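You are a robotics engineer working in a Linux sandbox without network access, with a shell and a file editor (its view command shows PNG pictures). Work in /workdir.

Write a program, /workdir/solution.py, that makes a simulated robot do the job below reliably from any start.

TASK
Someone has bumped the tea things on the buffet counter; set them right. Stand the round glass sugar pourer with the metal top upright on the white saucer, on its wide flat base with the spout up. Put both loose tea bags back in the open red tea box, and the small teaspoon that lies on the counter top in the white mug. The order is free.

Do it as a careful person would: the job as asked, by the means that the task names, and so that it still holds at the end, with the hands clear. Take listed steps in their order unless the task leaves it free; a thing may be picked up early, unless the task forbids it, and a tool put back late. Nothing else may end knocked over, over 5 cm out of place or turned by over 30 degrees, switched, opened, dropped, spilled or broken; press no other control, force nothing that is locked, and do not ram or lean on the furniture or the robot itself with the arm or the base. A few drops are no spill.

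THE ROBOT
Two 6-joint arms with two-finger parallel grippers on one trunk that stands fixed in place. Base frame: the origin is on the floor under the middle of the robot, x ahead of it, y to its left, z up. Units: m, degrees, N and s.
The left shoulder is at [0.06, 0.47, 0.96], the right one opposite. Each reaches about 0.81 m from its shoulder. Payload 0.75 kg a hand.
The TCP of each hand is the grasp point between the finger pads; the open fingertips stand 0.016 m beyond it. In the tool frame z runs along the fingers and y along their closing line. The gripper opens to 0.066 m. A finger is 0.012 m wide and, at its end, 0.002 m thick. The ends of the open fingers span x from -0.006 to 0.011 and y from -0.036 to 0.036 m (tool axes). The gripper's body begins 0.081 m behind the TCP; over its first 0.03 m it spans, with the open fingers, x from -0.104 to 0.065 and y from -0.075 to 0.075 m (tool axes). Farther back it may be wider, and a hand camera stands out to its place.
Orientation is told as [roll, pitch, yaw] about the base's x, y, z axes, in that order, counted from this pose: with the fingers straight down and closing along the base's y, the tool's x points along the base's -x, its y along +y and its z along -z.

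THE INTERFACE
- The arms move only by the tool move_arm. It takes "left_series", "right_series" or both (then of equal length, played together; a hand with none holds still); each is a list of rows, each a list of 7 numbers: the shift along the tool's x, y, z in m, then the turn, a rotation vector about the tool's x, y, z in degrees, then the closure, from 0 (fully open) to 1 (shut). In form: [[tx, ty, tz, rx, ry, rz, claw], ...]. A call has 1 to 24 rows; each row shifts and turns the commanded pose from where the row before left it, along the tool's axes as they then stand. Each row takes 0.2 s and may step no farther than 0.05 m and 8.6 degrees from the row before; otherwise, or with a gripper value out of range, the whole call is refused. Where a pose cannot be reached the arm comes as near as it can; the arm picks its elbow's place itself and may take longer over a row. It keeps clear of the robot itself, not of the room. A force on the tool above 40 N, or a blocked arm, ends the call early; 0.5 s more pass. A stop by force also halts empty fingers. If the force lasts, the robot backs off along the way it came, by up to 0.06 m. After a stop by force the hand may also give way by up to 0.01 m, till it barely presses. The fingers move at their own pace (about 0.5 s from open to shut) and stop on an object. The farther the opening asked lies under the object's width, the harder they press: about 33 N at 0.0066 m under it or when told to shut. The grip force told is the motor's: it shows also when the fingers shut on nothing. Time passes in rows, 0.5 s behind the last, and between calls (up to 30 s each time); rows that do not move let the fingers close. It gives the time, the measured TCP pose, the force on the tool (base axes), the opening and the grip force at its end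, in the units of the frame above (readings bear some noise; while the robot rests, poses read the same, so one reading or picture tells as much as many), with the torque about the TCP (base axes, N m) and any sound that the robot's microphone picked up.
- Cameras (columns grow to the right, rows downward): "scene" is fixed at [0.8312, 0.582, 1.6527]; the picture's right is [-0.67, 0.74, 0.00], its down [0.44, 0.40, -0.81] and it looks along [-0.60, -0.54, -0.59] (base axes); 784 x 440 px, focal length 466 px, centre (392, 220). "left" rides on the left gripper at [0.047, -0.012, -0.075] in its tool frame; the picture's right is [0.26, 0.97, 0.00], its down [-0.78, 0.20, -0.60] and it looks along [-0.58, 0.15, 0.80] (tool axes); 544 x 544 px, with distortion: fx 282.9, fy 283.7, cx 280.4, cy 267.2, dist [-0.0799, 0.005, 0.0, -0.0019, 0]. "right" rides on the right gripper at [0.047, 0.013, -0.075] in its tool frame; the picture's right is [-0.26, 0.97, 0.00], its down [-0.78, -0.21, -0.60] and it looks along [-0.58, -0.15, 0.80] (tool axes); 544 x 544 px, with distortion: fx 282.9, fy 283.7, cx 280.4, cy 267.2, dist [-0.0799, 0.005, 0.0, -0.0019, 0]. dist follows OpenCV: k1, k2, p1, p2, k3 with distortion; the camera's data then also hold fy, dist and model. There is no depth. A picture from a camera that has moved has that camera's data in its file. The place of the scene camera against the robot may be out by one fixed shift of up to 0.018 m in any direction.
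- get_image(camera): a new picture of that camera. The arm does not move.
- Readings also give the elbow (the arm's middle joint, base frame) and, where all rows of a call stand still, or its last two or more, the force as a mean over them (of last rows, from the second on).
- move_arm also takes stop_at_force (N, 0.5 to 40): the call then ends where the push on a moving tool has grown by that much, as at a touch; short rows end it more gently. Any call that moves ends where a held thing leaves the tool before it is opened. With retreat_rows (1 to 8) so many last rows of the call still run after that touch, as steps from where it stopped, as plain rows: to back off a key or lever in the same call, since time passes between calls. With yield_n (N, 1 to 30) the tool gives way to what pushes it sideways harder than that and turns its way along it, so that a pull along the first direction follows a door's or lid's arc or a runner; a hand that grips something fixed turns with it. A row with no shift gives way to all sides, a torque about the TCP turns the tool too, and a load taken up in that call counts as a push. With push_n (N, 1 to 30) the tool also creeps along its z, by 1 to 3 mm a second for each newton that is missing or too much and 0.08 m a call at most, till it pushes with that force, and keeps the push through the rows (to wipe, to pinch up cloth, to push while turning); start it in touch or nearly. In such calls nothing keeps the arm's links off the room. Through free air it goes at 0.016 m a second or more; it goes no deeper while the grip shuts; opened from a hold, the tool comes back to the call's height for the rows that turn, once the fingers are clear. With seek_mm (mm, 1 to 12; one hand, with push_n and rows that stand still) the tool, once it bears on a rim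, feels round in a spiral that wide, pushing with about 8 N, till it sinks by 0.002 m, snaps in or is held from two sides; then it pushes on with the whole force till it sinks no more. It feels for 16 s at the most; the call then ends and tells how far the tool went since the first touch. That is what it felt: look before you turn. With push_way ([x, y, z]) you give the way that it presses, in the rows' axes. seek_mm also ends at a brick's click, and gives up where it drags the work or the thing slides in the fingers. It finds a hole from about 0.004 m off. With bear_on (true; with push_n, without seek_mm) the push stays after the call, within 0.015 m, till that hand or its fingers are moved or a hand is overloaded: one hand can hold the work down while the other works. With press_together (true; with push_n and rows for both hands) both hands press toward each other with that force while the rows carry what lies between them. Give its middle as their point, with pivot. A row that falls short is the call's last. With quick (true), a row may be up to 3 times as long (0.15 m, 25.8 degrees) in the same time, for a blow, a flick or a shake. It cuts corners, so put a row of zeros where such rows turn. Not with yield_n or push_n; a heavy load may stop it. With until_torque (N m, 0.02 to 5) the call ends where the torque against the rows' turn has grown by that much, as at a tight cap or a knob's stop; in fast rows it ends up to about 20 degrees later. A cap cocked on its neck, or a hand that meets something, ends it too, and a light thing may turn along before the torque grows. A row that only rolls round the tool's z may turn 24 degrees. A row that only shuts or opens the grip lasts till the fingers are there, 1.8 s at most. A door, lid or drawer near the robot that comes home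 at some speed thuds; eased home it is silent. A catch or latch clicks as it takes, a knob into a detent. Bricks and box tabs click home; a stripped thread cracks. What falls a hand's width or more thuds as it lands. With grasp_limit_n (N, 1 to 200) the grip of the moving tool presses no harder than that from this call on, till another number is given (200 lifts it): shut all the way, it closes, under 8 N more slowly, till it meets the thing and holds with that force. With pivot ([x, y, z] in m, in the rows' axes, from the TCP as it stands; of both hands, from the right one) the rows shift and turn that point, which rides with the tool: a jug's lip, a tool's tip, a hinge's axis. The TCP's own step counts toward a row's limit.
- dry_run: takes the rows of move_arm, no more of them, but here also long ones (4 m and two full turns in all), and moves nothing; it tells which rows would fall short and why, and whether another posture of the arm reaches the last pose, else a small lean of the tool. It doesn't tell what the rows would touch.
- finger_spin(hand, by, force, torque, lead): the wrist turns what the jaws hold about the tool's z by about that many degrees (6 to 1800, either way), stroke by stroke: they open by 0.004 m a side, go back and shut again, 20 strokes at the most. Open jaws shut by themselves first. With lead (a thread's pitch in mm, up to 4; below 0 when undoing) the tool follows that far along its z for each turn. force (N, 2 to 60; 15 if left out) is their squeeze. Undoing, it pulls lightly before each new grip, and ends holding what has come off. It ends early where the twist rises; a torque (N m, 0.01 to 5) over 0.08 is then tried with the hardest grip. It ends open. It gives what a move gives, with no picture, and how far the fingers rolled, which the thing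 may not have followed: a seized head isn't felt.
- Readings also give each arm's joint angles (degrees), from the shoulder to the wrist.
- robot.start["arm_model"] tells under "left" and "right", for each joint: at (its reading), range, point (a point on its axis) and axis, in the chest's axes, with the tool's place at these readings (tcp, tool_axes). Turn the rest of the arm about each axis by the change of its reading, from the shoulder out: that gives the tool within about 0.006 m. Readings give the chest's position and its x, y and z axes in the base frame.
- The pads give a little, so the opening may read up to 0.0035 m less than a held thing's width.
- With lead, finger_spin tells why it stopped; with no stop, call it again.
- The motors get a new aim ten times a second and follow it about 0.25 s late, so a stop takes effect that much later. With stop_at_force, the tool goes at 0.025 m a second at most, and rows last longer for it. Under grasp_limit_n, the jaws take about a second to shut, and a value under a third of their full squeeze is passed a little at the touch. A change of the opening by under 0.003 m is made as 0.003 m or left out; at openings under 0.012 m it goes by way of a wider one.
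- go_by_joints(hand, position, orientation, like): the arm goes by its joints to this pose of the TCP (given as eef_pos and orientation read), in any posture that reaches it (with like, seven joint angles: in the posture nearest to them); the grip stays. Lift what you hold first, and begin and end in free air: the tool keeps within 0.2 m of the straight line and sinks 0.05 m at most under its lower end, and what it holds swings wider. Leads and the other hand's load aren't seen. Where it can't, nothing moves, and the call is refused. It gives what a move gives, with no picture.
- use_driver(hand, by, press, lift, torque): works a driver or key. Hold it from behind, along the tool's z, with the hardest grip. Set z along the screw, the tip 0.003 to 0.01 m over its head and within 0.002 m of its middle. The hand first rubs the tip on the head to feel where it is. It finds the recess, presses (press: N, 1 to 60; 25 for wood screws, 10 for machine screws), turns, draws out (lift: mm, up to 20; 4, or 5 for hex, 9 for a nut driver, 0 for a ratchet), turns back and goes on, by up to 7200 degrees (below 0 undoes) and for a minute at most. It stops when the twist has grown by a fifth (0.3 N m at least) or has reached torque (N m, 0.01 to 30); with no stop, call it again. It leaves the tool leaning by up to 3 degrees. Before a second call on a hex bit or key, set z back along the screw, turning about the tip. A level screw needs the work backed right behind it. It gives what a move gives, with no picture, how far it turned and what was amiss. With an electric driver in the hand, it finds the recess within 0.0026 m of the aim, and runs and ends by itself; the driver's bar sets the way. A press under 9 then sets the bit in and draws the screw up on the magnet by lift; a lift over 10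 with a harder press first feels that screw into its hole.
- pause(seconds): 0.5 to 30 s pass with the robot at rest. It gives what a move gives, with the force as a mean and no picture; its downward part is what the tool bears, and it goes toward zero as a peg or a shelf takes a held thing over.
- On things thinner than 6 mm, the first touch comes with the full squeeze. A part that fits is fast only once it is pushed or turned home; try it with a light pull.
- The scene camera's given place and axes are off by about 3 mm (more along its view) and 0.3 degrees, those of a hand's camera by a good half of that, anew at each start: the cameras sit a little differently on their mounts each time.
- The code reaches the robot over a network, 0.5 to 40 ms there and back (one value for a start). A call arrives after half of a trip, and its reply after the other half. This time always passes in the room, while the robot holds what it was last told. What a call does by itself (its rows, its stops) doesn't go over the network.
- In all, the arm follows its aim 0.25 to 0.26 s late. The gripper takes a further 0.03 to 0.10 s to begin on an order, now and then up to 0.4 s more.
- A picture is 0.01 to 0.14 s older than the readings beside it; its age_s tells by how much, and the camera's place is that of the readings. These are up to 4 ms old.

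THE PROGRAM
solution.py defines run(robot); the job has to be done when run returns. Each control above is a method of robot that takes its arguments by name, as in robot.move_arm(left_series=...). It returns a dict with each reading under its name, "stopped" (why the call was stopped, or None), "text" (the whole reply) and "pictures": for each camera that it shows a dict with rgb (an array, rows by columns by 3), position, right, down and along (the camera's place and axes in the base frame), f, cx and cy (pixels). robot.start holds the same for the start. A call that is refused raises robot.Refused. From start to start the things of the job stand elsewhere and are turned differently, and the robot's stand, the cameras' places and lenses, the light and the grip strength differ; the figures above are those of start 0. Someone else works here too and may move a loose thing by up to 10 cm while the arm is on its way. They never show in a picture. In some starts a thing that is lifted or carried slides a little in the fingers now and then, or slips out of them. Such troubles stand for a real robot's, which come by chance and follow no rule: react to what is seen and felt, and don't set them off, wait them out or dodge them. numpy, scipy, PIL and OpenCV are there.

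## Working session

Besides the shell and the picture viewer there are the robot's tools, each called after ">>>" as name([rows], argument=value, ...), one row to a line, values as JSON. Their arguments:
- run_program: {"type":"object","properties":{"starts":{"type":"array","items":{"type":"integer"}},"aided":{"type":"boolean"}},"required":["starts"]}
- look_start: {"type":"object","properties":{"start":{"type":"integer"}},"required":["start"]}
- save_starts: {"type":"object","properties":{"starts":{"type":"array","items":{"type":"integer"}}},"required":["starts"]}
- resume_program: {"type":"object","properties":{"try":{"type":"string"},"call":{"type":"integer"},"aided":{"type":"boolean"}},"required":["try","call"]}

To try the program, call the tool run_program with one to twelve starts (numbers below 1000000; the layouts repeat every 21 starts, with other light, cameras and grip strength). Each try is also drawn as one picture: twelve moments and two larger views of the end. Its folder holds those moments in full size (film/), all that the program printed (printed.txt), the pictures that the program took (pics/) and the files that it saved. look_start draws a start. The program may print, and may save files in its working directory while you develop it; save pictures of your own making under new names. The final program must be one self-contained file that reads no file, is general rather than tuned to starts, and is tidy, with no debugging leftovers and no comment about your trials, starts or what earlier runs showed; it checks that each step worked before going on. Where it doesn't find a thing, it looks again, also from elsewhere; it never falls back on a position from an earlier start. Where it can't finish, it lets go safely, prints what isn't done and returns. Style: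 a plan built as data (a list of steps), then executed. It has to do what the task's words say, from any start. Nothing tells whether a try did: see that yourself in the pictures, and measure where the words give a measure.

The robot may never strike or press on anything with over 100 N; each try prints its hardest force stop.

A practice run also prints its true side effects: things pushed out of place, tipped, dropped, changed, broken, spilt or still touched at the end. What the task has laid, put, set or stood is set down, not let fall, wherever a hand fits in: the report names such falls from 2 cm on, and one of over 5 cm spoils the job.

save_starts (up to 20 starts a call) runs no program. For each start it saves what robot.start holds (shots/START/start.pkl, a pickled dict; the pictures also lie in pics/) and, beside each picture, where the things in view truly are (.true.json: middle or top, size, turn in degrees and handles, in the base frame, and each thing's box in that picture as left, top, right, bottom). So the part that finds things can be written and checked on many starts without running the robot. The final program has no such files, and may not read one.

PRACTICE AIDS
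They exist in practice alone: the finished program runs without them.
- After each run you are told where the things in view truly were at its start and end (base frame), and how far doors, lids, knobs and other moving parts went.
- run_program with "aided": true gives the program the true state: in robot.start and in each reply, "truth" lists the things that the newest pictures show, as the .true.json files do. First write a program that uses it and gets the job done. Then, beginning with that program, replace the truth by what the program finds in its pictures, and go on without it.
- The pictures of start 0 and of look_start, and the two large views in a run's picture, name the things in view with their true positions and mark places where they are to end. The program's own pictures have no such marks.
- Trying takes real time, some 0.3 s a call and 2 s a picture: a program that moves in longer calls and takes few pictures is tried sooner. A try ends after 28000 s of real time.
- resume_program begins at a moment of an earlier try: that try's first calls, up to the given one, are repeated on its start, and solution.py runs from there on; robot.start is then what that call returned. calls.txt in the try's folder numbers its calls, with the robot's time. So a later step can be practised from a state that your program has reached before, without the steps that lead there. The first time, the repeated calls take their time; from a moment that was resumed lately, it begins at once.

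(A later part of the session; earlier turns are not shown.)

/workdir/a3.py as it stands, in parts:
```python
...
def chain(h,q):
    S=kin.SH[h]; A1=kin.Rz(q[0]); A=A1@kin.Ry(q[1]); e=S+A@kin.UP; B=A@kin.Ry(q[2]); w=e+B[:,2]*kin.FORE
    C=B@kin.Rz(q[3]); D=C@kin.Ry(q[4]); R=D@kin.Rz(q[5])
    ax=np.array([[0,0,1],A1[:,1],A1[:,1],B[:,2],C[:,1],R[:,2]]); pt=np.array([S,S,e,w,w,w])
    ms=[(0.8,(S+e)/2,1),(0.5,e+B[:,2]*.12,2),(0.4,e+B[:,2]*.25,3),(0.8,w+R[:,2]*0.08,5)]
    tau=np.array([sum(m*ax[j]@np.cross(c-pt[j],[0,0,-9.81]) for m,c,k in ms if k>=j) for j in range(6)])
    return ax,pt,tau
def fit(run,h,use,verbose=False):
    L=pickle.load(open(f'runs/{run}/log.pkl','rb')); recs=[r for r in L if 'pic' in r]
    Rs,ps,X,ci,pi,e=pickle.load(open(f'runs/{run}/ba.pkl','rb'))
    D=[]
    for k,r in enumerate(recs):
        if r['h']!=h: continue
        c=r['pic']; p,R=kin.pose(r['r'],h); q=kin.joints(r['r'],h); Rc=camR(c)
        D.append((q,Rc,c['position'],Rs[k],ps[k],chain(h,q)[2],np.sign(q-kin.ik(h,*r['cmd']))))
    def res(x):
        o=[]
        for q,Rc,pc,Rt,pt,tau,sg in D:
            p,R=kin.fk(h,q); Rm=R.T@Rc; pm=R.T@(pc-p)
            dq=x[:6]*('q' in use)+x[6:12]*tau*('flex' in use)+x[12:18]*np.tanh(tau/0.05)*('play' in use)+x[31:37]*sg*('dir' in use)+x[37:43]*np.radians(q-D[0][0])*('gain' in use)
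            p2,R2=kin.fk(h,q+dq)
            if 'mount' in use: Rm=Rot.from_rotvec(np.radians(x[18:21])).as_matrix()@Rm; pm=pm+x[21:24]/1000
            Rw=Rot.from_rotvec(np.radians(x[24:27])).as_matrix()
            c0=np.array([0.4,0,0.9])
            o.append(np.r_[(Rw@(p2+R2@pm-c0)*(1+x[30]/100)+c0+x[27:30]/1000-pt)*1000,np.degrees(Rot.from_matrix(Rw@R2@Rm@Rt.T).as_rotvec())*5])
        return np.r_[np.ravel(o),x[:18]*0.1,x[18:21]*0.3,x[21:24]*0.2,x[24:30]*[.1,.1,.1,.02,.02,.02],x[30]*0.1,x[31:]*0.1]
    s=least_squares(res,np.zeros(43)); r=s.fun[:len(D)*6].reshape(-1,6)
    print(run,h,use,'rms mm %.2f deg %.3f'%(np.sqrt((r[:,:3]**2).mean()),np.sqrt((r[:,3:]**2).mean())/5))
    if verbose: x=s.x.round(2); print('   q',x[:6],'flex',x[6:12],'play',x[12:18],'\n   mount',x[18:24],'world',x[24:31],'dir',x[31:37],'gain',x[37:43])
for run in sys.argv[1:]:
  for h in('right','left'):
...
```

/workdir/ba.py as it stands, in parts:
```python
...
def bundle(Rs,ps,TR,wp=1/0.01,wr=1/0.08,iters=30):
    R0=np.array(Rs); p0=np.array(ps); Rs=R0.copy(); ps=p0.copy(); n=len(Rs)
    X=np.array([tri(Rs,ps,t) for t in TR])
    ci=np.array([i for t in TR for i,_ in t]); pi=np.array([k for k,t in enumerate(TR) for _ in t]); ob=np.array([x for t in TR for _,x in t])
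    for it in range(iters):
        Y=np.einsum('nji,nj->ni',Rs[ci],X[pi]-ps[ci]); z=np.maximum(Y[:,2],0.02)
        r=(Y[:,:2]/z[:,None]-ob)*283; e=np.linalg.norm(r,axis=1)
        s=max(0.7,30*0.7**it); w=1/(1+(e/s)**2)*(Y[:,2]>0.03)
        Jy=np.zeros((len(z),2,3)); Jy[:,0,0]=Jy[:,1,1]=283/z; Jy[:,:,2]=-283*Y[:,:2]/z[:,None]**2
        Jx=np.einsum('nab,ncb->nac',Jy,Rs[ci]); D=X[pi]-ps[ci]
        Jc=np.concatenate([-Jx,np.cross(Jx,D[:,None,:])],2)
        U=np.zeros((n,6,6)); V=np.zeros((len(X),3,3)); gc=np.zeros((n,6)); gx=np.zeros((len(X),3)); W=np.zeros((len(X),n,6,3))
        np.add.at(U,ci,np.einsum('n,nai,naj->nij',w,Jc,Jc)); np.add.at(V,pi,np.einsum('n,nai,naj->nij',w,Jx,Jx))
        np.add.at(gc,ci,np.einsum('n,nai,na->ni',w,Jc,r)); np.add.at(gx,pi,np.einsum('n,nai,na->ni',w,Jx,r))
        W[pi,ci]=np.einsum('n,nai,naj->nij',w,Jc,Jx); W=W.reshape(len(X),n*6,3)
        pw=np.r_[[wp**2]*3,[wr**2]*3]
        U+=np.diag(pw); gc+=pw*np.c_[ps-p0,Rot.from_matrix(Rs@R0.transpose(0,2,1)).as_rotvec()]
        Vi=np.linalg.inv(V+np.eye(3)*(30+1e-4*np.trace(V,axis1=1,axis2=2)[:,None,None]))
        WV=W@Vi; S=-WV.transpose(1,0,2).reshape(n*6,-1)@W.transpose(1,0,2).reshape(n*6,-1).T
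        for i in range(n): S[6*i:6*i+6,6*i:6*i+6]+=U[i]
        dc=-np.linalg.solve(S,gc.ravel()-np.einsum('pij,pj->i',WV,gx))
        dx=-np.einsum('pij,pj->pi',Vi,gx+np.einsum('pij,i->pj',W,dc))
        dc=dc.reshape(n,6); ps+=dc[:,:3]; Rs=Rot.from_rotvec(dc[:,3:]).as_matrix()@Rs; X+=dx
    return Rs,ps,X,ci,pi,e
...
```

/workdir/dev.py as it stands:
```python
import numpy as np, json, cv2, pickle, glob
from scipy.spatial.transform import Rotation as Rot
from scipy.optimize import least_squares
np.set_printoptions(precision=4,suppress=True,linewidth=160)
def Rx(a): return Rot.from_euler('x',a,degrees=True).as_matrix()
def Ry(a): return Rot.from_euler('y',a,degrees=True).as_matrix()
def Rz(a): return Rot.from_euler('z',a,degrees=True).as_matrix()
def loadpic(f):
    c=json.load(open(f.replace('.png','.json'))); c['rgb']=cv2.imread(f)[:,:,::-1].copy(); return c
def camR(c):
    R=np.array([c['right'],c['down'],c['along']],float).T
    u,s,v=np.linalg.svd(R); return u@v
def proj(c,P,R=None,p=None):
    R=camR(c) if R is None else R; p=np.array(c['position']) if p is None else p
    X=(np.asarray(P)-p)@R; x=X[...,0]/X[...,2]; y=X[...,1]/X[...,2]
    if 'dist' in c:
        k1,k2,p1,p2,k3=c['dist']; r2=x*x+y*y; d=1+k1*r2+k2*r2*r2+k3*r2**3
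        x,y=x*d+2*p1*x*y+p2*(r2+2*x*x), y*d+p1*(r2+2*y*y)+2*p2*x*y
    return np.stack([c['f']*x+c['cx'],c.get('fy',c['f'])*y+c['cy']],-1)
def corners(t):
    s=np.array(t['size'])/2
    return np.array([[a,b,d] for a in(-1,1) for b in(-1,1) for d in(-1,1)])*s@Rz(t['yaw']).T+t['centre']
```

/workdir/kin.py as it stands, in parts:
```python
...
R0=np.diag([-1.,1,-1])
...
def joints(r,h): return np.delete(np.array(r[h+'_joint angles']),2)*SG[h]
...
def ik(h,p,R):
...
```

```bash
cd /workdir
cat > a4.py <<'E'
from dev import *
import kin,sys
from a3 import chain
for run in ['004_start7','004_start0','004_start6']:
  L=pickle.load(open(f'runs/{run}/log.pkl','rb'))
  for h in('right','left'):
    recs=[r for r in L if r.get('h')==h]; D=[]
    for a,b in zip(recs,recs[1:]):
        (p0,R0),(p1,R1)=a['cmd'],b['cmd']; rv=Rot.from_matrix(R0.T@R1).as_rotvec()
        q=kin.ik(h,p1,R1); qb=kin.ik(h,p0+(p1-p0)*.7,R0@Rot.from_rotvec(rv*.7).as_matrix())
        D.append((kin.joints(b['r'],h)-q,q-qb,chain(h,q)[2]))
    dq,mv,tau=map(np.array,zip(*D))
    print(run,h)
    for j in range(6):
        m=np.abs(mv[:,j])>0.8; s=np.sign(mv[m,j])
        A=np.c_[tau[m,j],-s] if j in(1,2,4,3) else np.c_[s*0+1,-s]
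        x=np.linalg.lstsq(A,dq[m,j],rcond=None)[0]
        print('  j',j,x.round(2),'rms %.2f'%np.std(A@x-dq[m,j]),m.sum(),'tau',tau[:,j].min().round(2),tau[:,j].max().round(2))
    if run=='004_start7' and h=='left':
        for j in (0,1,2,4):
            o=np.argsort(mv[:,j]); print(j,'mv',mv[o,j].round(1),'\n  dq',dq[o,j].round(1),'\n  tau',tau[o,j].round(1))
E
sed -i 's/^for run in sys.argv\[1:\]:/for run in (sys.argv[1:] if __name__=="__main__" else []):/' a3.py; python3 a4.py
```

```text
004_start7 right
  j 0 [0.36 0.21] rms 0.08 11 tau 0.0 0.0
  j 1 [0.14 1.19] rms 0.39 15 tau 2.84 8.48
  j 2 [0.09 0.77] rms 0.57 16 tau 3.72 4.26
  j 3 [-1.33  0.4 ] rms 0.27 16 tau -0.15 0.16
  j 4 [0.29 0.31] rms 0.37 14 tau -0.0 0.35
  j 5 [0.11 0.31] rms 0.23 16 tau -0.0 0.0
004_start7 left
  j 0 [-0.25  0.16] rms 0.19 11 tau 0.0 0.0
  j 1 [0.15 0.92] rms 0.31 15 tau 2.84 7.59
  j 2 [-0.05  0.47] rms 0.41 15 tau 3.61 4.19
  j 3 [-4.17  0.64] rms 0.37 13 tau -0.15 0.13
  j 4 [1.91 0.2 ] rms 0.27 14 tau -0.03 0.33
  j 5 [-0.23  0.31] rms 0.21 14 tau -0.0 0.0
0 mv [-5.6 -3.1 -2.7 -1.7 -0.9 -0.7 -0.5  0.2  0.4  0.6  1.5  1.8  2.3  2.6  3.6 25.9] 
  dq [-0.4 -0.1 -0.   0.   0.1 -0.3 -0.5 -0.1 -0.3 -0.7 -0.3 -0.2 -0.4 -0.3 -0.7 -0.6] 
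  tau [0. 0. 0. 0. 0. 0. 0. 0. 0. 0. 0. 0. 0. 0. 0. 0.]
1 mv [-7.8 -5.7 -3.8 -3.3 -3.2 -2.1 -1.6 -0.4  2.8  2.9  3.   3.   3.8  4.1  7.   8.4] 
  dq [ 1.5  1.8  1.8  0.9  2.   2.1  1.5  1.5  0.3  0.7 -0.2 -0.3 -0.3  0.1  0.3 -0.1] 
  tau [4.3 4.5 5.6 2.8 6.4 5.8 5.  5.8 6.5 6.5 7.6 6.4 6.7 5.7 6.5 6.9]
2 mv [-14.4  -6.9  -6.9  -6.1  -4.8  -3.1  -2.1  -1.5  -1.    0.8   1.6   4.6   5.3   6.    7.5   8.8] 
  dq [ 0.3  0.3 -0.7  0.9  0.8  0.2  0.8 -0.3  0.5 -0.5 -0.2 -0.7 -0.8 -0.5 -1.1 -0.7] 
  tau [3.6 3.8 3.7 3.9 4.1 4.1 3.9 3.9 3.7 4.  3.9 3.9 3.9 3.8 4.2 4.2]
4 mv [-11.8  -8.7  -5.1  -4.7  -4.2  -1.8  -0.3   0.2   2.3   2.5   3.2   3.4   4.6   7.7   9.2  11.4] 
  dq [ 1.   1.2  0.6  0.3  0.4  0.4  0.8  0.2 -0.  -0.3  0.2 -0.  -0.5  0.  -0.   0.3] 
  tau [ 0.3  0.3  0.2  0.3  0.2  0.   0.  -0.   0.1  0.1  0.2 -0.   0.1  0.1 -0.   0.1]
004_start0 right
  j 0 [0.23 0.16] rms 0.15 13 tau 0.0 0.0
  j 1 [0.16 1.01] rms 0.47 14 tau 2.83 8.43
  j 2 [-0.04  0.37] rms 0.54 15 tau 3.67 4.26
  j 3 [ 2.97 -0.15] rms 0.31 15 tau -0.16 0.16
  j 4 [1.5  0.21] rms 0.33 16 tau -0.0 0.34
  j 5 [-0.04  0.19] rms 0.25 14 tau -0.0 0.0
004_start0 left
  j 0 [-0.21  0.23] rms 0.16 7 tau 0.0 0.0
  j 1 [0.12 1.09] rms 0.23 14 tau 2.84 7.92
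  j 2 [0.02 0.57] rms 0.39 13 tau 3.42 4.19
  j 3 [-2.76  0.56] rms 0.26 15 tau -0.16 0.13
  j 4 [1.22 0.38] rms 0.30 14 tau -0.04 0.32
  j 5 [0.01 0.33] rms 0.23 15 tau -0.0 0.0
004_start6 right
  j 0 [0.37 0.19] rms 0.18 15 tau 0.0 0.0
  j 1 [0.11 0.98] rms 0.36 16 tau 2.31 7.73
  j 2 [0.11 0.79] rms 0.55 15 tau 3.62 4.26
  j 3 [-4.98  0.82] rms 0.43 14 tau -0.15 0.16
  j 4 [-0.48  0.34] rms 0.37 15 tau -0.05 0.35
  j 5 [0.11 0.33] rms 0.25 16 tau -0.0 0.0
004_start6 left
  j 0 [-0.23  0.15] rms 0.12 13 tau 0.0 0.0
  j 1 [0.2  0.98] rms 0.56 12 tau 2.82 8.68
  j 2 [-0.19  0.33] rms 0.99 14 tau 3.67 4.23
  j 3 [2.87 0.17] rms 0.30 16 tau -0.16 0.15
  j 4 [1.78 0.23] rms 0.48 14 tau -0.0 0.36
  j 5 [-0.05  0.31] rms 0.25 16 tau -0.0 0.0
```

```bash
cd /workdir
mkdir -p src; cat > src/10_kin.py <<'E'
# ---------------------------------------------------------------- kinematics

UP = np.array([0.0, 0.0, 1.0])
DOWNWARD = np.diag([-1.0, 1.0, -1.0])      # tool axes at roll = pitch = yaw = 0
UPPER_ARM = np.array([0.05955, 0.0, 0.3])
FOREARM = 0.3
WRIST_TO_TCP = 0.1997
JOINT_LOW = np.array([-170.0, -100.0, 21.0, -170.0, -100.0, -168.0])
JOINT_HIGH = np.array([170.0, 66.0, 172.0, 170.0, 121.0, 168.0])


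def unit(v):
    v = np.asarray(v, float)
    return v / np.maximum(np.linalg.norm(v, axis=-1, keepdims=True), 1e-12)


def rot_x(degrees):
    c, s = math.cos(math.radians(degrees)), math.sin(math.radians(degrees))
    return np.array([[1, 0, 0], [0, c, -s], [0, s, c]])


def rot_y(degrees):
    c, s = math.cos(math.radians(degrees)), math.sin(math.radians(degrees))
    return np.array([[c, 0, s], [0, 1, 0], [-s, 0, c]])


def rot_z(degrees):
    c, s = math.cos(math.radians(degrees)), math.sin(math.radians(degrees))
    return np.array([[c, -s, 0], [s, c, 0], [0, 0, 1]])


def turn(vector):
    """Rotation matrix of a rotation vector (radians)."""
    return cv2.Rodrigues(np.asarray(vector, float))[0]


def turn_of(matrix):
    """Rotation vector (radians) of a rotation matrix."""
    return Rotation.from_matrix(matrix).as_rotvec()


def bearing(v):
    return math.degrees(math.atan2(v[1], v[0]))


def angle_between(a, b):
    return math.degrees(math.acos(np.clip(unit(a) @ unit(b), -1, 1)))


class Pose(NamedTuple):
    p: np.ndarray
    R: np.ndarray

    def __matmul__(self, other):
        return Pose(self.p + self.R @ other.p, self.R @ other.R)

    def inverse(self):
        return Pose(-self.R.T @ self.p, self.R.T)

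    def apply(self, points):
        return np.asarray(points) @ self.R.T + self.p

    def local(self, points):
        return (np.asarray(points) - self.p) @ self.R

    def moved(self, shift):
        return Pose(self.p + shift, self.R)

    def toward(self, other, share):
        return Pose(self.p + (other.p - self.p) * share, self.R @ turn(turn_of(self.R.T @ other.R) * share))

    def gap(self, other):
        """Distance (m) and angle (degrees) to another pose."""
        return np.linalg.norm(other.p - self.p), math.degrees(np.linalg.norm(turn_of(self.R.T @ other.R)))


class Chain:
    """The six joints of one arm; angles in degrees."""

    def __init__(self, shoulder):
        self.shoulder = np.asarray(shoulder, float)

    def links(self, q):
        """Tool pose, the joints' axes and a point on each axis."""
        waist = rot_z(q[0])
        upper = waist @ rot_y(q[1])
        fore = upper @ rot_y(q[2])
        rolled = fore @ rot_z(q[3])
        tool = rolled @ rot_y(q[4]) @ rot_z(q[5])
        elbow = self.shoulder + upper @ UPPER_ARM
        wrist = elbow + fore[:, 2] * FOREARM
        axes = np.array([UP, waist[:, 1], waist[:, 1], fore[:, 2], rolled[:, 1], tool[:, 2]])
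        points = np.array([self.shoulder, self.shoulder, elbow, wrist, wrist, wrist])
        return Pose(wrist + tool[:, 2] * WRIST_TO_TCP, tool), axes, points

    def pose(self, q):
        return self.links(q)[0]

    def solve(self, pose):
        """Joint angles for a tool pose (elbow up, wrist bent down), or None out of reach."""
        wrist = pose.p - pose.R[:, 2] * WRIST_TO_TCP - self.shoulder
        length = np.linalg.norm(UPPER_ARM)
        cosine = (wrist @ wrist - length ** 2 - FOREARM ** 2) / (2 * length * FOREARM)
        if abs(cosine) > 1:
            return None
        bend = math.acos(cosine)
        crank = math.atan2(UPPER_ARM[0], UPPER_ARM[2])
        lean = (math.atan2(math.hypot(wrist[0], wrist[1]), wrist[2])
                - math.atan2(FOREARM * math.sin(bend), length + FOREARM * cosine))
        arm = [bearing(wrist), math.degrees(lean - crank), math.degrees(bend + crank)]
        m = (rot_z(arm[0]) @ rot_y(arm[1] + arm[2])).T @ pose.R
        hand = [math.atan2(m[1, 2], m[0, 2]), math.acos(np.clip(m[2, 2], -1, 1)), math.atan2(m[2, 1], -m[2, 0])]
        return np.r_[arm, np.degrees(hand)]
E
cat > src/00_head.py <<'E'
import itertools
import math
from typing import NamedTuple

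import cv2
import numpy as np
from scipy import ndimage, optimize
from scipy.spatial.transform import Rotation

E
cat > src/20_cal.py <<'E'
# ---------------------------------------------------------------- cameras

class View:
    """One picture with its lens. `pose` is the camera's best known place."""

    def __init__(self, picture):
        self.rgb = np.ascontiguousarray(picture["rgb"])
        self.focal = np.array([picture["f"], picture.get("fy", picture["f"])], float)
        self.centre = np.array([picture["cx"], picture["cy"]], float)
        self.dist = np.array(picture.get("dist", np.zeros(5)), float)
        axes = np.array([picture["right"], picture["down"], picture["along"]], float).T
        self.pose = Pose(np.array(picture["position"], float), Rotation.from_matrix(axes).as_matrix())
        self.free = np.ones(self.rgb.shape[:2], bool)
        self.cache = {}

    def project(self, points):
        """Pixels of points of the base frame; far outside the picture for those out of sight."""
        local = self.pose.local(points)
        depth = np.maximum(local[..., 2], 1e-4)
        x, y = local[..., 0] / depth, local[..., 1] / depth
        k1, k2, p1, p2, k3 = self.dist
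        r2 = np.minimum(x * x + y * y, 3.0)
        gain = 1 + r2 * (k1 + r2 * (k2 + r2 * k3))
        u = x * gain + 2 * p1 * x * y + p2 * (r2 + 2 * x * x)
        v = y * gain + p1 * (r2 + 2 * y * y) + 2 * p2 * x * y
        pixels = np.stack([u, v], -1) * self.focal + self.centre
        return np.where((r2 < 3.0)[..., None], pixels, -1000.0)

    def straighten(self, pixels):
        """Pixels as undistorted x/z and y/z of the camera's frame."""
        matrix = np.array([[self.focal[0], 0, self.centre[0]], [0, self.focal[1], self.centre[1]], [0, 0, 1]])
        pixels = np.asarray(pixels, float).reshape(-1, 1, 2)
        return cv2.undistortPointsIter(pixels, matrix, self.dist, None, None, (3, 20, 1e-8)).reshape(-1, 2)


class Calibration:
    """Finds each arm's joint offsets and its camera's seat by a bundle adjustment of the hand pictures."""

    OFFSET_SPREAD = np.r_[np.radians([1.2, 0.7, 0.7, 4.0, 2.5, 4.0]), [0.002] * 3, np.radians([0.25] * 3)]
    VIEW_SPREAD = np.r_[[0.0004] * 3, np.radians([0.08] * 3)]

    def __init__(self, chains):
        self.chains = chains
        self.errors = {side: np.zeros(12) for side in chains}
        self.sift = cv2.SIFT_create(nfeatures=1500, contrastThreshold=0.015)
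        self.views, self.features, self.pairs = [], [], []

    def joint_offsets(self, side):
        return np.degrees(self.errors[side][:6])

    def camera(self, view):
        """The camera's pose for a hand view, and its derivative by the arm's twelve errors."""
        error = self.errors[view.side]
        tool, axes, points = self.chains[view.side].links(view.joints + np.degrees(error[:6]))
        pose = tool @ Pose(view.mount.p + error[6:9], turn(error[9:]) @ view.mount.R)
        slope = np.zeros((6, 12))
        slope[:3, :6], slope[3:, :6] = np.cross(axes, pose.p - points).T, axes.T
        slope[:3, 6:9] = slope[3:, 9:] = tool.R
        return pose, slope

    def add(self, view):
        grey = cv2.cvtColor(view.rgb, cv2.COLOR_RGB2GRAY)
        keys, marks = self.sift.detectAndCompute(grey, view.free.astype(np.uint8))
        if len(keys) < 20:
            return
        spots = view.straighten([key.pt for key in keys])
        marks = np.sqrt(marks / marks.sum(1, keepdims=True))
        for other, (other_spots, other_marks) in enumerate(self.features):
            likeness = marks @ other_marks.T
            best = likeness.argmax(1)
            second, first = np.partition(likeness, -2, axis=1)[:, -2:].T
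            mine = np.flatnonzero((1 - first < 0.6 * (1 - second)) & (likeness.argmax(0)[best] == np.arange(len(best))))
            if len(mine) < 14:
                continue
            inliers = cv2.findEssentialMat(spots[mine], other_spots[best[mine]], np.eye(3), cv2.RANSAC, 0.999,
                                           1.0 / view.focal[0])[1]
            if inliers is not None and inliers.sum() >= 14:
                self.pairs += [((len(self.views), i), (other, best[i])) for i in mine[inliers.ravel() > 0]]
        self.views.append(view)
        self.features.append((spots, marks))

    def sightings(self):
        """For all matched features: index of the view, index of the point, place in the picture."""
        group = {}
        for a, b in self.pairs:
            merged = group.get(a, {a}) | group.get(b, {b})
            if len({view for view, _ in merged}) == len(merged):
                group.update(dict.fromkeys(merged, merged))
        tracks = sorted({tuple(sorted(track)) for track in group.values()})
        rows = [(view, k, *self.features[view][0][i]) for k, track in enumerate(tracks) for view, i in track]
        rows = np.array(rows).reshape(-1, 4)
        return rows[:, 0].astype(int), rows[:, 1].astype(int), rows[:, 2:]

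    def solve(self):
        """Adjust the errors and the views' poses; returns the number of well matched features of each arm."""
        seen_in, point_of, spots = self.sightings()
        if len(spots) < 100:
            return dict.fromkeys(self.chains, 0)
        count, sides, focal = len(self.views), list(self.chains), self.views[0].focal[0]
        weight = 1 / np.r_[np.tile(self.OFFSET_SPREAD, len(sides)), np.tile(self.VIEW_SPREAD, count)] ** 2
        state = np.r_[np.concatenate([self.errors[side] for side in sides]), np.zeros(6 * count)]
        shared = 12 * len(sides)

        def total(values, index):
            sums = np.zeros((index.max() + 1,) + values.shape[1:])
            np.add.at(sums, index, values)
            return sums

        def place_views():
            slopes = np.zeros((count, 6, len(state)))
            for k, side in enumerate(sides):
                self.errors[side] = state[12 * k:12 * k + 12].copy()
            for k, view in enumerate(self.views):
                first = 12 * sides.index(view.side)
                pose, slopes[k, :, first:first + 12] = self.camera(view)
                slopes[k, :, shared + 6 * k:shared + 6 * k + 6] = np.eye(6)
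                own = state[shared + 6 * k:shared + 6 * k + 6]
                view.pose = Pose(pose.p + own[:3], turn(own[3:]) @ pose.R)
            return (np.array([v.pose.p for v in self.views])[seen_in],
                    np.array([v.pose.R for v in self.views])[seen_in], slopes.reshape(6 * count, -1))

        trust = np.ones(len(spots))
        for scale in np.r_[np.geomspace(30, 0.6, 14), [0.6] * 6]:
            eyes, axes, slopes = place_views()
            rays = unit(np.einsum("nij,nj->ni", axes, np.c_[spots, np.ones(len(spots))]))
            across = (np.eye(3) - rays[:, :, None] * rays[:, None, :]) * (trust + 1e-3)[:, None, None]
            points = np.linalg.solve(total(across, point_of) + 1e-9 * np.eye(3),
                                     total(across @ eyes[:, :, None], point_of))[:, :, 0]
            reach = points[point_of] - eyes
            local = np.einsum("nji,nj->ni", axes, reach)
            depth = np.maximum(local[:, 2], 0.05)
            miss = (local[:, :2] / depth[:, None] - spots) * focal
            trust = (local[:, 2] > 0.05) / (1 + (miss ** 2).sum(1) / scale ** 2)
            by_local = np.concatenate([np.broadcast_to(np.eye(2), (len(spots), 2, 2)), -spots[:, :, None]], 2)
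            root = np.sqrt(trust) / scale
            by_point = by_local @ axes.transpose(0, 2, 1) * (root * focal / depth)[:, None, None]
            by_view = np.zeros((len(spots), 2, count, 6))
            by_view[np.arange(len(spots)), :, seen_in] = np.concatenate(
                [-by_point, np.cross(by_point, reach[:, None, :])], 2)
            rest = np.concatenate([by_view.reshape(len(spots), 2, -1), (miss * root[:, None])[:, :, None]], 2)
            back = by_point.transpose(0, 2, 1)
            absorbed = np.linalg.solve(total(back @ by_point, point_of) + 1e-3 * np.eye(3), total(back @ rest, point_of))
            rest = (rest - by_point @ absorbed[point_of]).reshape(2 * len(spots), -1)
            normal = rest.T @ rest
            state -= np.linalg.solve(slopes.T @ normal[:-1, :-1] @ slopes + np.diag(weight),
                                     slopes.T @ normal[:-1, -1] + weight * state)
        place_views()
        self.points = points[total(trust > 0.4, point_of) >= 3]
        side_of = np.array([view.side for view in self.views])[seen_in]
        return {side: int((trust[side_of == side] > 0.4).sum()) for side in sides}
E
cat > lib.py <<'E'
import glob,pickle,json,sys,time
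for _f in sorted(glob.glob('/workdir/src/*.py')): exec(compile(open(_f).read(),_f,'exec'))
np.set_printoptions(precision=4,suppress=True,linewidth=160)
CH={'left':Chain([0.06,0.47,0.96]),'right':Chain([0.06,-0.47,0.96])}
E
cat > a5.py <<'E'
from lib import *
import kin
def load(run):
    L=pickle.load(open(f'runs/{run}/log.pkl','rb')); recs=[r for r in L if 'pic' in r]; V=[]
    M={}
    for h in ('left','right'):
        g=np.percentile([r['pic']['rgb'].mean(2) for r in recs if r['h']==h],70,axis=0)
        M[h]=cv2.erode(((g>75)*255).astype(np.uint8),np.ones((13,13)))>0
    for r in recs:
        v=View(r['pic']); v.side=r['h']; tool=Pose(*kin.pose(r['r'],r['h'])); v.joints=CH[v.side].solve(tool); v.mount=tool.inverse()@v.pose; v.free=M[v.side]; V.append(v)
    return V,L
if __name__=='__main__':
  for run in sys.argv[1:]:
    V,L=load(run); ref=None
    print(np.array([v.mount.p for v in V[:16]]).std(0),np.array([turn_of(v.mount.R) for v in V[:16]]).std(0),V[0].mount.p,V[16].mount.p)
    for idx in (range(32),[0,1,2,3,4,16,17,18,19,20],[5,6,7,8,9,21,22,23,24,25],[10,11,12,13,26,27,28,29]):
        C=Calibration(CH); t=time.time()
        for i in idx: C.add(V[i])
        t1=time.time(); n=C.solve()
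        print(run,n,'t %.1f %.1f'%(t1-t,time.time()-t1))
        P=C.points; m=(abs(P[:,2]-0.9)<0.025)&(P[:,0]<0.7); hh,e=np.histogram(P[m,2],bins=np.arange(0.875,0.926,0.002)); print('   z hist',hh)
        if ref is None: ref=C; pickle.dump((C.errors,[tuple(v.pose) for v in V],C.points),open(f'runs/{run}/cal.pkl','wb'))
        for s in CH:
            e=C.errors[s]; q=V[0 if s=='right' else 16].joints
            d=CH[s].pose(q+C.joint_offsets(s)).p-CH[s].pose(q+ref.joint_offsets(s)).p
            print('  ',s,np.degrees(e[:6]).round(2),(e[6:9]*1000).round(1),np.degrees(e[9:]).round(2),'tcp diff',(d*1000).round(1))
E
python3 a5.py 004_start0 004_start7 004_start6
```

```text
[0.0002 0.0001 0.0001] [0.0007 0.0006 0.0008] [ 0.0472  0.0114 -0.0746] [ 0.0471 -0.0125 -0.076 ]
004_start0 {'left': 6342, 'right': 7104} t 20.7 4.3
   z hist [ 0  0  0  1  0  0  1  0  1  3  1  6  4  4 10  6 10 19 48 32 17 10  4  8 10]
   left [-1.81  0.26 -0.65  3.65  1.1   2.11] [-2.1 -1.1  1.7] [-0.05 -0.06  0.03] tcp diff [0. 0. 0.]
   right [ 0.13 -0.16 -0.49 -1.1   2.64  1.57] [1.1 1.4 1. ] [-0.03 -0.14 -0.01] tcp diff [0. 0. 0.]
004_start0 {'left': 1274, 'right': 1272} t 2.8 0.3
   z hist [0 0 0 0 0 0 0 0 0 0 0 0 0 2 1 1 1 1 3 2 0 0 2 2 6]
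   left [-1.6   0.25 -0.2   3.44  0.77  2.21] [-0.5 -0.3  1. ] [-0.12 -0.11  0.01] tcp diff [ 1.   0.4 -2.2]
   right [ 0.15 -0.1  -0.24 -0.99  2.46  1.58] [0.7 1.3 1.4] [-0.11 -0.17 -0.01] tcp diff [-0.2  0.6 -1.9]
004_start0 {'left': 1484, 'right': 1678} t 2.5 0.3
   z hist [ 0  0  0  0  0  0  0  0  1  0  1  0  1  1  1  0  2  1  0 10  7  3  6  1  0]
   left [-1.58 -0.08 -0.89  3.75  1.51  2.29] [-2.1 -2.   2.1] [-0.02 -0.02  0.04] tcp diff [1.1 2.5 3.9]
   right [ 0.1  -0.27 -0.58 -1.01  2.45  1.5 ] [0.5 1.3 0.7] [ 0.06 -0.08 -0.01] tcp diff [0.3 0.5 1.5]
004_start0 {'left': 592, 'right': 964} t 1.4 0.1
   z hist [ 0  0  0  0  0  0  0  0  0  0  1  0  0  0  0  0  0  1  1  0  5 12  4  3  2]
   left [-1.74 -0.25 -0.62  3.87  1.19  2.25] [-1.4 -2.   1.4] [ 0.04 -0.06  0.04] tcp diff [0.2 2.1 4. ]
   right [ 0.38 -0.74 -0.57 -1.13  2.91  1.29] [ 0.6  1.  -1.2] [-0.06 -0.12 -0.01] tcp diff [-3.1 -0.3  5.4]
[0.0003 0.0002 0.0002] [0.0006 0.0008 0.0013] [ 0.0466  0.0112 -0.0748] [ 0.0472 -0.0122 -0.0766]
004_start7 {'left': 4311, 'right': 8875} t 15.4 3.7
   z hist [ 1  0  0  1  0  1  0  0  1  1  1  0  3  6  7  7 16 22 34 89 43 12  6 12  8]
   left [ 1.93 -0.48  0.   -5.32 -0.23 -0.98] [-0.2  0.  -3.1] [ 0.01 -0.16 -0.  ] tcp diff [0. 0. 0.]
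   right [ 0.16  0.1  -0.42 -0.03 -1.1   2.34] [-2.5  1.7  2.3] [-0.07 -0.26 -0.02] tcp diff [0. 0. 0.]
004_start7 {'left': 624, 'right': 1857} t 1.8 0.3
   z hist [ 0  0  0  0  0  1  0  0  1  0  1  2  0  0  0  0  4  2 14 18  4  3  2  0  1]
   left [ 1.6  -0.52  0.23 -5.05 -0.28 -0.96] [-0.4 -0.7 -1.8] [-0.03 -0.16  0.01] tcp diff [-1.3 -0.5 -0.8]
   right [ 0.23 -0.17 -0.17  0.13 -1.19  2.68] [-2.4  1.6 -0.2] [-0.1  -0.19 -0.02] tcp diff [-1.5 -0.3  1.1]
004_start7 {'left': 904, 'right': 1813} t 1.8 0.3
   z hist [ 0  0  0  0  0  1  0  0  0  0  0  0  0  0  0  0  3  8 20 19  4  1  0  5  2]
   left [ 1.89 -0.59  0.1  -5.34 -0.18 -1.13] [-0.4  0.6 -1.8] [ 0.03 -0.1  -0.01] tcp diff [-0.7  0.3  0.2]
   right [ 0.16  0.09 -0.27  0.05 -1.15  2.33] [-2.6  1.7  1.6] [-0.1  -0.23 -0.02] tcp diff [-0.3 -0.  -0.9]
004_start7 {'left': 342, 'right': 1210} t 1.6 0.1
   z hist [0 0 0 0 0 0 0 0 0 0 0 0 0 0 0 1 0 0 1 4 2 1 2 0 0]
   left [-0.   -0.05 -0.36 -5.15 -0.26 -0.94] [ 0.2 -0.5 -0.9] [-0.04 -0.11  0.  ] tcp diff [-7.7 -9.9 -1. ]
   right [ 0.   -0.29 -0.23  0.12 -1.13  2.47] [-1.8  1.7  0.6] [-0.14 -0.23 -0.02] tcp diff [ 0.5 -1.5  2.6]
[0.0002 0.0002 0.0002] [0.0007 0.0014 0.0009] [ 0.047   0.0116 -0.0746] [ 0.0471 -0.0122 -0.0763]
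004_start6 {'left': 7487, 'right': 6071} t 20.5 4.4
   z hist [ 0  0  1  0  0  1  1  0  0  1  0  0  1  3  6  7 11 16 34 42 12 13  7  6  7]
   left [-0.82 -0.11 -0.91  0.55 -1.63 -6.46] [ 2.  -2.5 -2.4] [ 0.32 -0.01  0.  ] tcp diff [0. 0. 0.]
   right [ 2.4   0.37 -1.16 -6.89  0.7  -2.72] [ 0.8  0.7 -1.7] [-0.06 -0.18 -0.02] tcp diff [0. 0. 0.]
004_start6 {'left': 1270, 'right': 1112} t 2.2 0.2
   z hist [0 0 0 0 0 0 0 0 0 1 0 0 0 1 0 1 3 3 1 0 0 1 3 5 0]
   left [-0.17 -0.06 -1.09  0.71  0.27 -5.88] [ 4.1 -3.6 -5.1] [ 0.31 -0.23  0.01] tcp diff [ 4.8  8.4 -2.3]
   right [ 1.99 -0.4   0.08 -4.97 -1.2  -2.59] [-1.2  0.   1.3] [ 0.66  0.21 -0.02] tcp diff [-1.1  3.7 -1.1]
004_start6 {'left': 1466, 'right': 1060} t 2.5 0.3
   z hist [ 0  0  0  0  0  0  0  0  0  0  0  0  0  0  0  0  0  0  0  0  3 14  3  0  2]
   left [-0.93 -1.2  -0.56  0.15 -0.78 -5.98] [ 0.8 -1.2  1.9] [ 0.1  -0.18 -0.01] tcp diff [-4.1  4.2  7.2]
   right [ 2.26  0.3  -2.07 -6.92  2.23 -3.19] [ 1.1  0.8 -3.2] [-0.11 -0.57 -0.02] tcp diff [-1.9 -2.9  4.9]
004_start6 {'left': 1241, 'right': 866} t 1.5 0.2
   z hist [0 0 0 0 0 0 0 0 0 0 0 0 0 0 0 1 1 0 3 4 7 0 4 0 0]
   left [-1.26  0.17 -1.75  0.08 -2.28 -6.66] [ 1.6 -2.3 -2.2] [ 0.09  0.08 -0.  ] tcp diff [-4.4 -6.3  3.4]
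   right [ 2.43  0.37 -1.54 -7.7   1.78 -2.99] [ 3.5  0.9 -2. ] [-0.16 -0.44 -0.01] tcp diff [-0.7 -3.7  2. ]
```

```bash
cd /workdir; cat > a6.py <<'E'
from lib import *
from a5 import load
from a3 import chain
run=sys.argv[1]
V,L=load(run); recs=[r for r in L if 'pic' in r]
Calibration.VIEW_SPREAD=np.r_[[0.002]*3,np.radians([0.6]*3)]
C=Calibration(CH)
for v in V: C.add(v)
C.solve()
for v,r in zip(V,recs):
    P,S=C.camera(v); d=np.r_[v.pose.p-P.p,turn_of(v.pose.R@P.R.T)]
    W=np.r_[[1000]*3,[57.3*4]*3]
    dq=np.linalg.lstsq(S[:,:6]*W[:,None],d*W,rcond=None)[0]
    print(v.side,v.joints.round(0),'dq',np.degrees(dq).round(1),'tau',chain(v.side,v.joints)[2][3:5].round(2),'lag',(v.joints-CH[v.side].solve(Pose(*r['cmd']))).round(1),r['pic']['age_s'])
E
python3 a6.py 004_start6
```

```text
right [35.  8. 74. -3. 88. 40.] dq [ 1.4 -0.7  0.5 -0.5  0.7  1.3] tau [0.03 0.12] lag [ 0.1 -0.6  1.8 -0.3 -0.4 -0.1] 0.101
right [ 56.  -8.  96.  -3.  67. -22.] dq [-1.7  0.7 -1.2  0.4  0.4 -0.9] tau [0.03 0.26] lag [ 0.2  1.3  0.2 -0.8  0.1  0.6] 0.126
right [ 35.  18.  52.  15. 105.  -3.] dq [ 0.7 -1.8  3.2 -0.4 -2.3  0. ] tau [-0.14  0.06] lag [ 0.4 -0.3  1.  -0.9 -0.4 -0.3] 0.124
right [ 49. -18. 110. -17.  57.  11.] dq [ 0.7  2.  -2.6 -0.1  1.5  0.3] tau [0.15 0.3 ] lag [ 0.3  1.5 -0.6 -0.3  0.8  0.2] 0.112
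right [ 49.   5.  83. -15.  78.   1.] dq [ 0.4 -0.7  0.  -0.1  0.5  0.1] tau [0.16 0.15] lag [ 0.6 -0.6  1.7 -0.8 -0.8  0.7] 0.099
right [38.  8. 66.  7. 92.  0.] dq [ 0.9 -0.7  2.  -1.1 -1.4  0.6] tau [-0.07  0.16] lag [ 0.9 -0.8  1.9 -1.4 -0.8  0. ] 0.118
right [ 48.  18.  63. -14.  72. -33.] dq [ 0.2 -3.3  4.3 -0.1 -0.1  0.8] tau [0.15 0.27] lag [ 0.1  0.1 -0.4 -0.3  0.5  0.5] 0.117
right [ 42.  22.  53.   6. 111.  16.] dq [-0.1  0.3 -1.4  0.   0.6 -0.3] tau [-0.06 -0.07] lag [ 0.3  2.1 -1.3 -1.2  0.4 -0.5] 0.107
right [ 44. -28. 107.  -2.  68. -41.] dq [ 2.1  2.9 -1.  -1.9 -1.2  2.6] tau [0.02 0.34] lag [ 0.7  1.  -0.2 -1.3  0.2  0.8] 0.107
right [ 39. -20. 103.  15.  67.  32.] dq [ 0.5  1.8 -1.  -1.  -1.4  0.2] tau [-0.14  0.31] lag [ 0.3 -0.4  0.5 -0.6  0.  -0.1] 0.109
right [ 57.  13.  57. -11. 113.  40.] dq [-1.7  0.6 -0.2  0.5 -1.3 -1.4] tau [ 0.1  -0.03] lag [ 0.1 -0.2  1.  -0.2 -0.5  0.3] 0.121
right [ 50.  26.  44.  -3. 116. -28.] dq [-0.8 -0.  -0.4  0.5  0.3 -0.1] tau [ 0.03 -0.06] lag [ 0.4  0.2 -0.  -0.9  0.1  0.2] 0.111
right [ 40.  27.  42.   4. 101.  44.] dq [ 0.2 -2.9  4.8 -0.2 -1.8  0. ] tau [-0.04  0.11] lag [ 0.4  2.2 -0.5 -0.7  0.3 -0.4] 0.112
right [ 55.   1.  72. -14. 105. -26.] dq [-0.8  2.2 -1.3  0.6 -0.7  0.3] tau [0.14 0.03] lag [ 0.3  1.3  0.  -0.6 -0.   0.3] 0.126
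right [45. 27. 44. -2. 98. 19.] dq [-0.  -2.9  4.3 -0.2 -1.  -0.3] tau [0.02 0.12] lag [ 0.4 -0.8  2.  -0.7 -0.5 -0.4] 0.115
right [ 47.  18.  58. -10.  96. -45.] dq [ 0.3 -0.8  0.9  0.1  0.5  0.4] tau [0.11 0.08] lag [ 0.1  2.1 -0.2 -0.6  0.1  0.2] 0.106
left [-68.  34.  42.  14.  78.  33.] dq [ 0.8 -0.2 -0.6 -0.6  1.5  0.4] tau [-0.14  0.27] lag [ 0.1 -0.9  2.6  0.6 -0.9 -0.3] 0.113
left [-60.  25.  54.  -7.  83. -35.] dq [ 0.1  1.4 -2.9 -0.3  1.2  0.2] tau [0.08 0.18] lag [-0.4  3.  -1.4  1.   0.9  0.3] 0.104
left [-63.  22.  48.  -2.  91. -41.] dq [ 0.5  2.2 -2.4 -0.7  0.2  0.4] tau [0.02 0.2 ] lag [-0.1  2.6  0.1  0.4  0.3 -0.1] 0.1
left [-64.  40.  27.  -3.  89. -23.] dq [ 1.  -1.2  1.5 -0.4 -0.4  0.4] tau [0.03 0.26] lag [-0.1  1.4 -2.4  1.   1.9 -0.5] 0.11
left [-59.  38.  32. -10.  86. -58.] dq [ 0.4 -1.   1.3 -0.2 -0.5  0.5] tau [0.1  0.25] lag [-0.2  3.4 -1.8  0.6  1.2  0.3] 0.109
left [-66.  12.  77.  13.  65.  52.] dq [-0.   2.3 -3.9 -0.6  2.3  0.1] tau [-0.13  0.26] lag [-0.2  2.3 -0.6  0.7  0.7 -0.6] 0.093
left [-67.  34.  38.   9.  93.  27.] dq [ 0.7  1.2 -2.8 -0.7  1.5  1.6] tau [-0.09  0.16] lag [-0.3 -0.3  1.1  0.7 -0.5  0.5] 0.123
left [-54.  27.  42.  -5.  80.  20.] dq [-1.3 -1.2  3.1  1.1 -1.9 -0.7] tau [0.05 0.32] lag [-0.5  1.8  1.3  1.  -0.3  0.3] 0.121
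left [-61.  26.  48.   4.  78.  -5.] dq [ 0.   0.4 -0.3  0.   0.2  0.2] tau [-0.04  0.29] lag [ 0.1  1.5 -0.8  0.3  0.3  0.3] 0.097
left [-53.  25.  55.  -6.  72. -57.] dq [-1.1 -0.8  1.2  1.1 -0.5 -1. ] tau [0.06 0.3 ] lag [-0.5  2.3  0.   0.8  0.3  0.1] 0.12
left [-64.  30.  43.  -1.  75.  30.] dq [ 0.5 -0.3  0.8  0.  -0.5  0. ] tau [0.01 0.34] lag [-0.1  0.1  0.5  0.7  0.  -0.4] 0.102
left [-59.  32.  35.   4.  78. -32.] dq [-0.3 -1.9  4.3  0.8 -2.  -0.2] tau [-0.04  0.35] lag [-0.5  0.7 -0.5  0.6  0.5  0.2] 0.102
left [-62.  32.  46.  16.  74. -28.] dq [-0.1 -0.3 -0.6 -0.6  1.5 -0.1] tau [-0.16  0.29] lag [-0.   3.1 -1.7  0.1  1.1 -0. ] 0.122
left [-57.  35.  33. -10.  81. -36.] dq [-0.2 -2.9  5.9  0.9 -3.2  0.3] tau [0.1  0.32] lag [-0.5  1.1 -1.7  1.3  1.4 -0.1] 0.099
left [-58.  35.  32. -13. 102. -43.] dq [ 0.3  1.4 -2.3 -0.6 -0.4  0. ] tau [0.13 0.12] lag [-0.   2.   0.2  0.9 -0.5  0.2] 0.119
left [-47.  17.  66. -14.  65.  27.] dq [-2.3 -0.8  1.4  2.  -1.3 -3. ] tau [0.14 0.32] lag [-0.5  2.6 -1.   1.1  0.7 -0.9] 0.098
```

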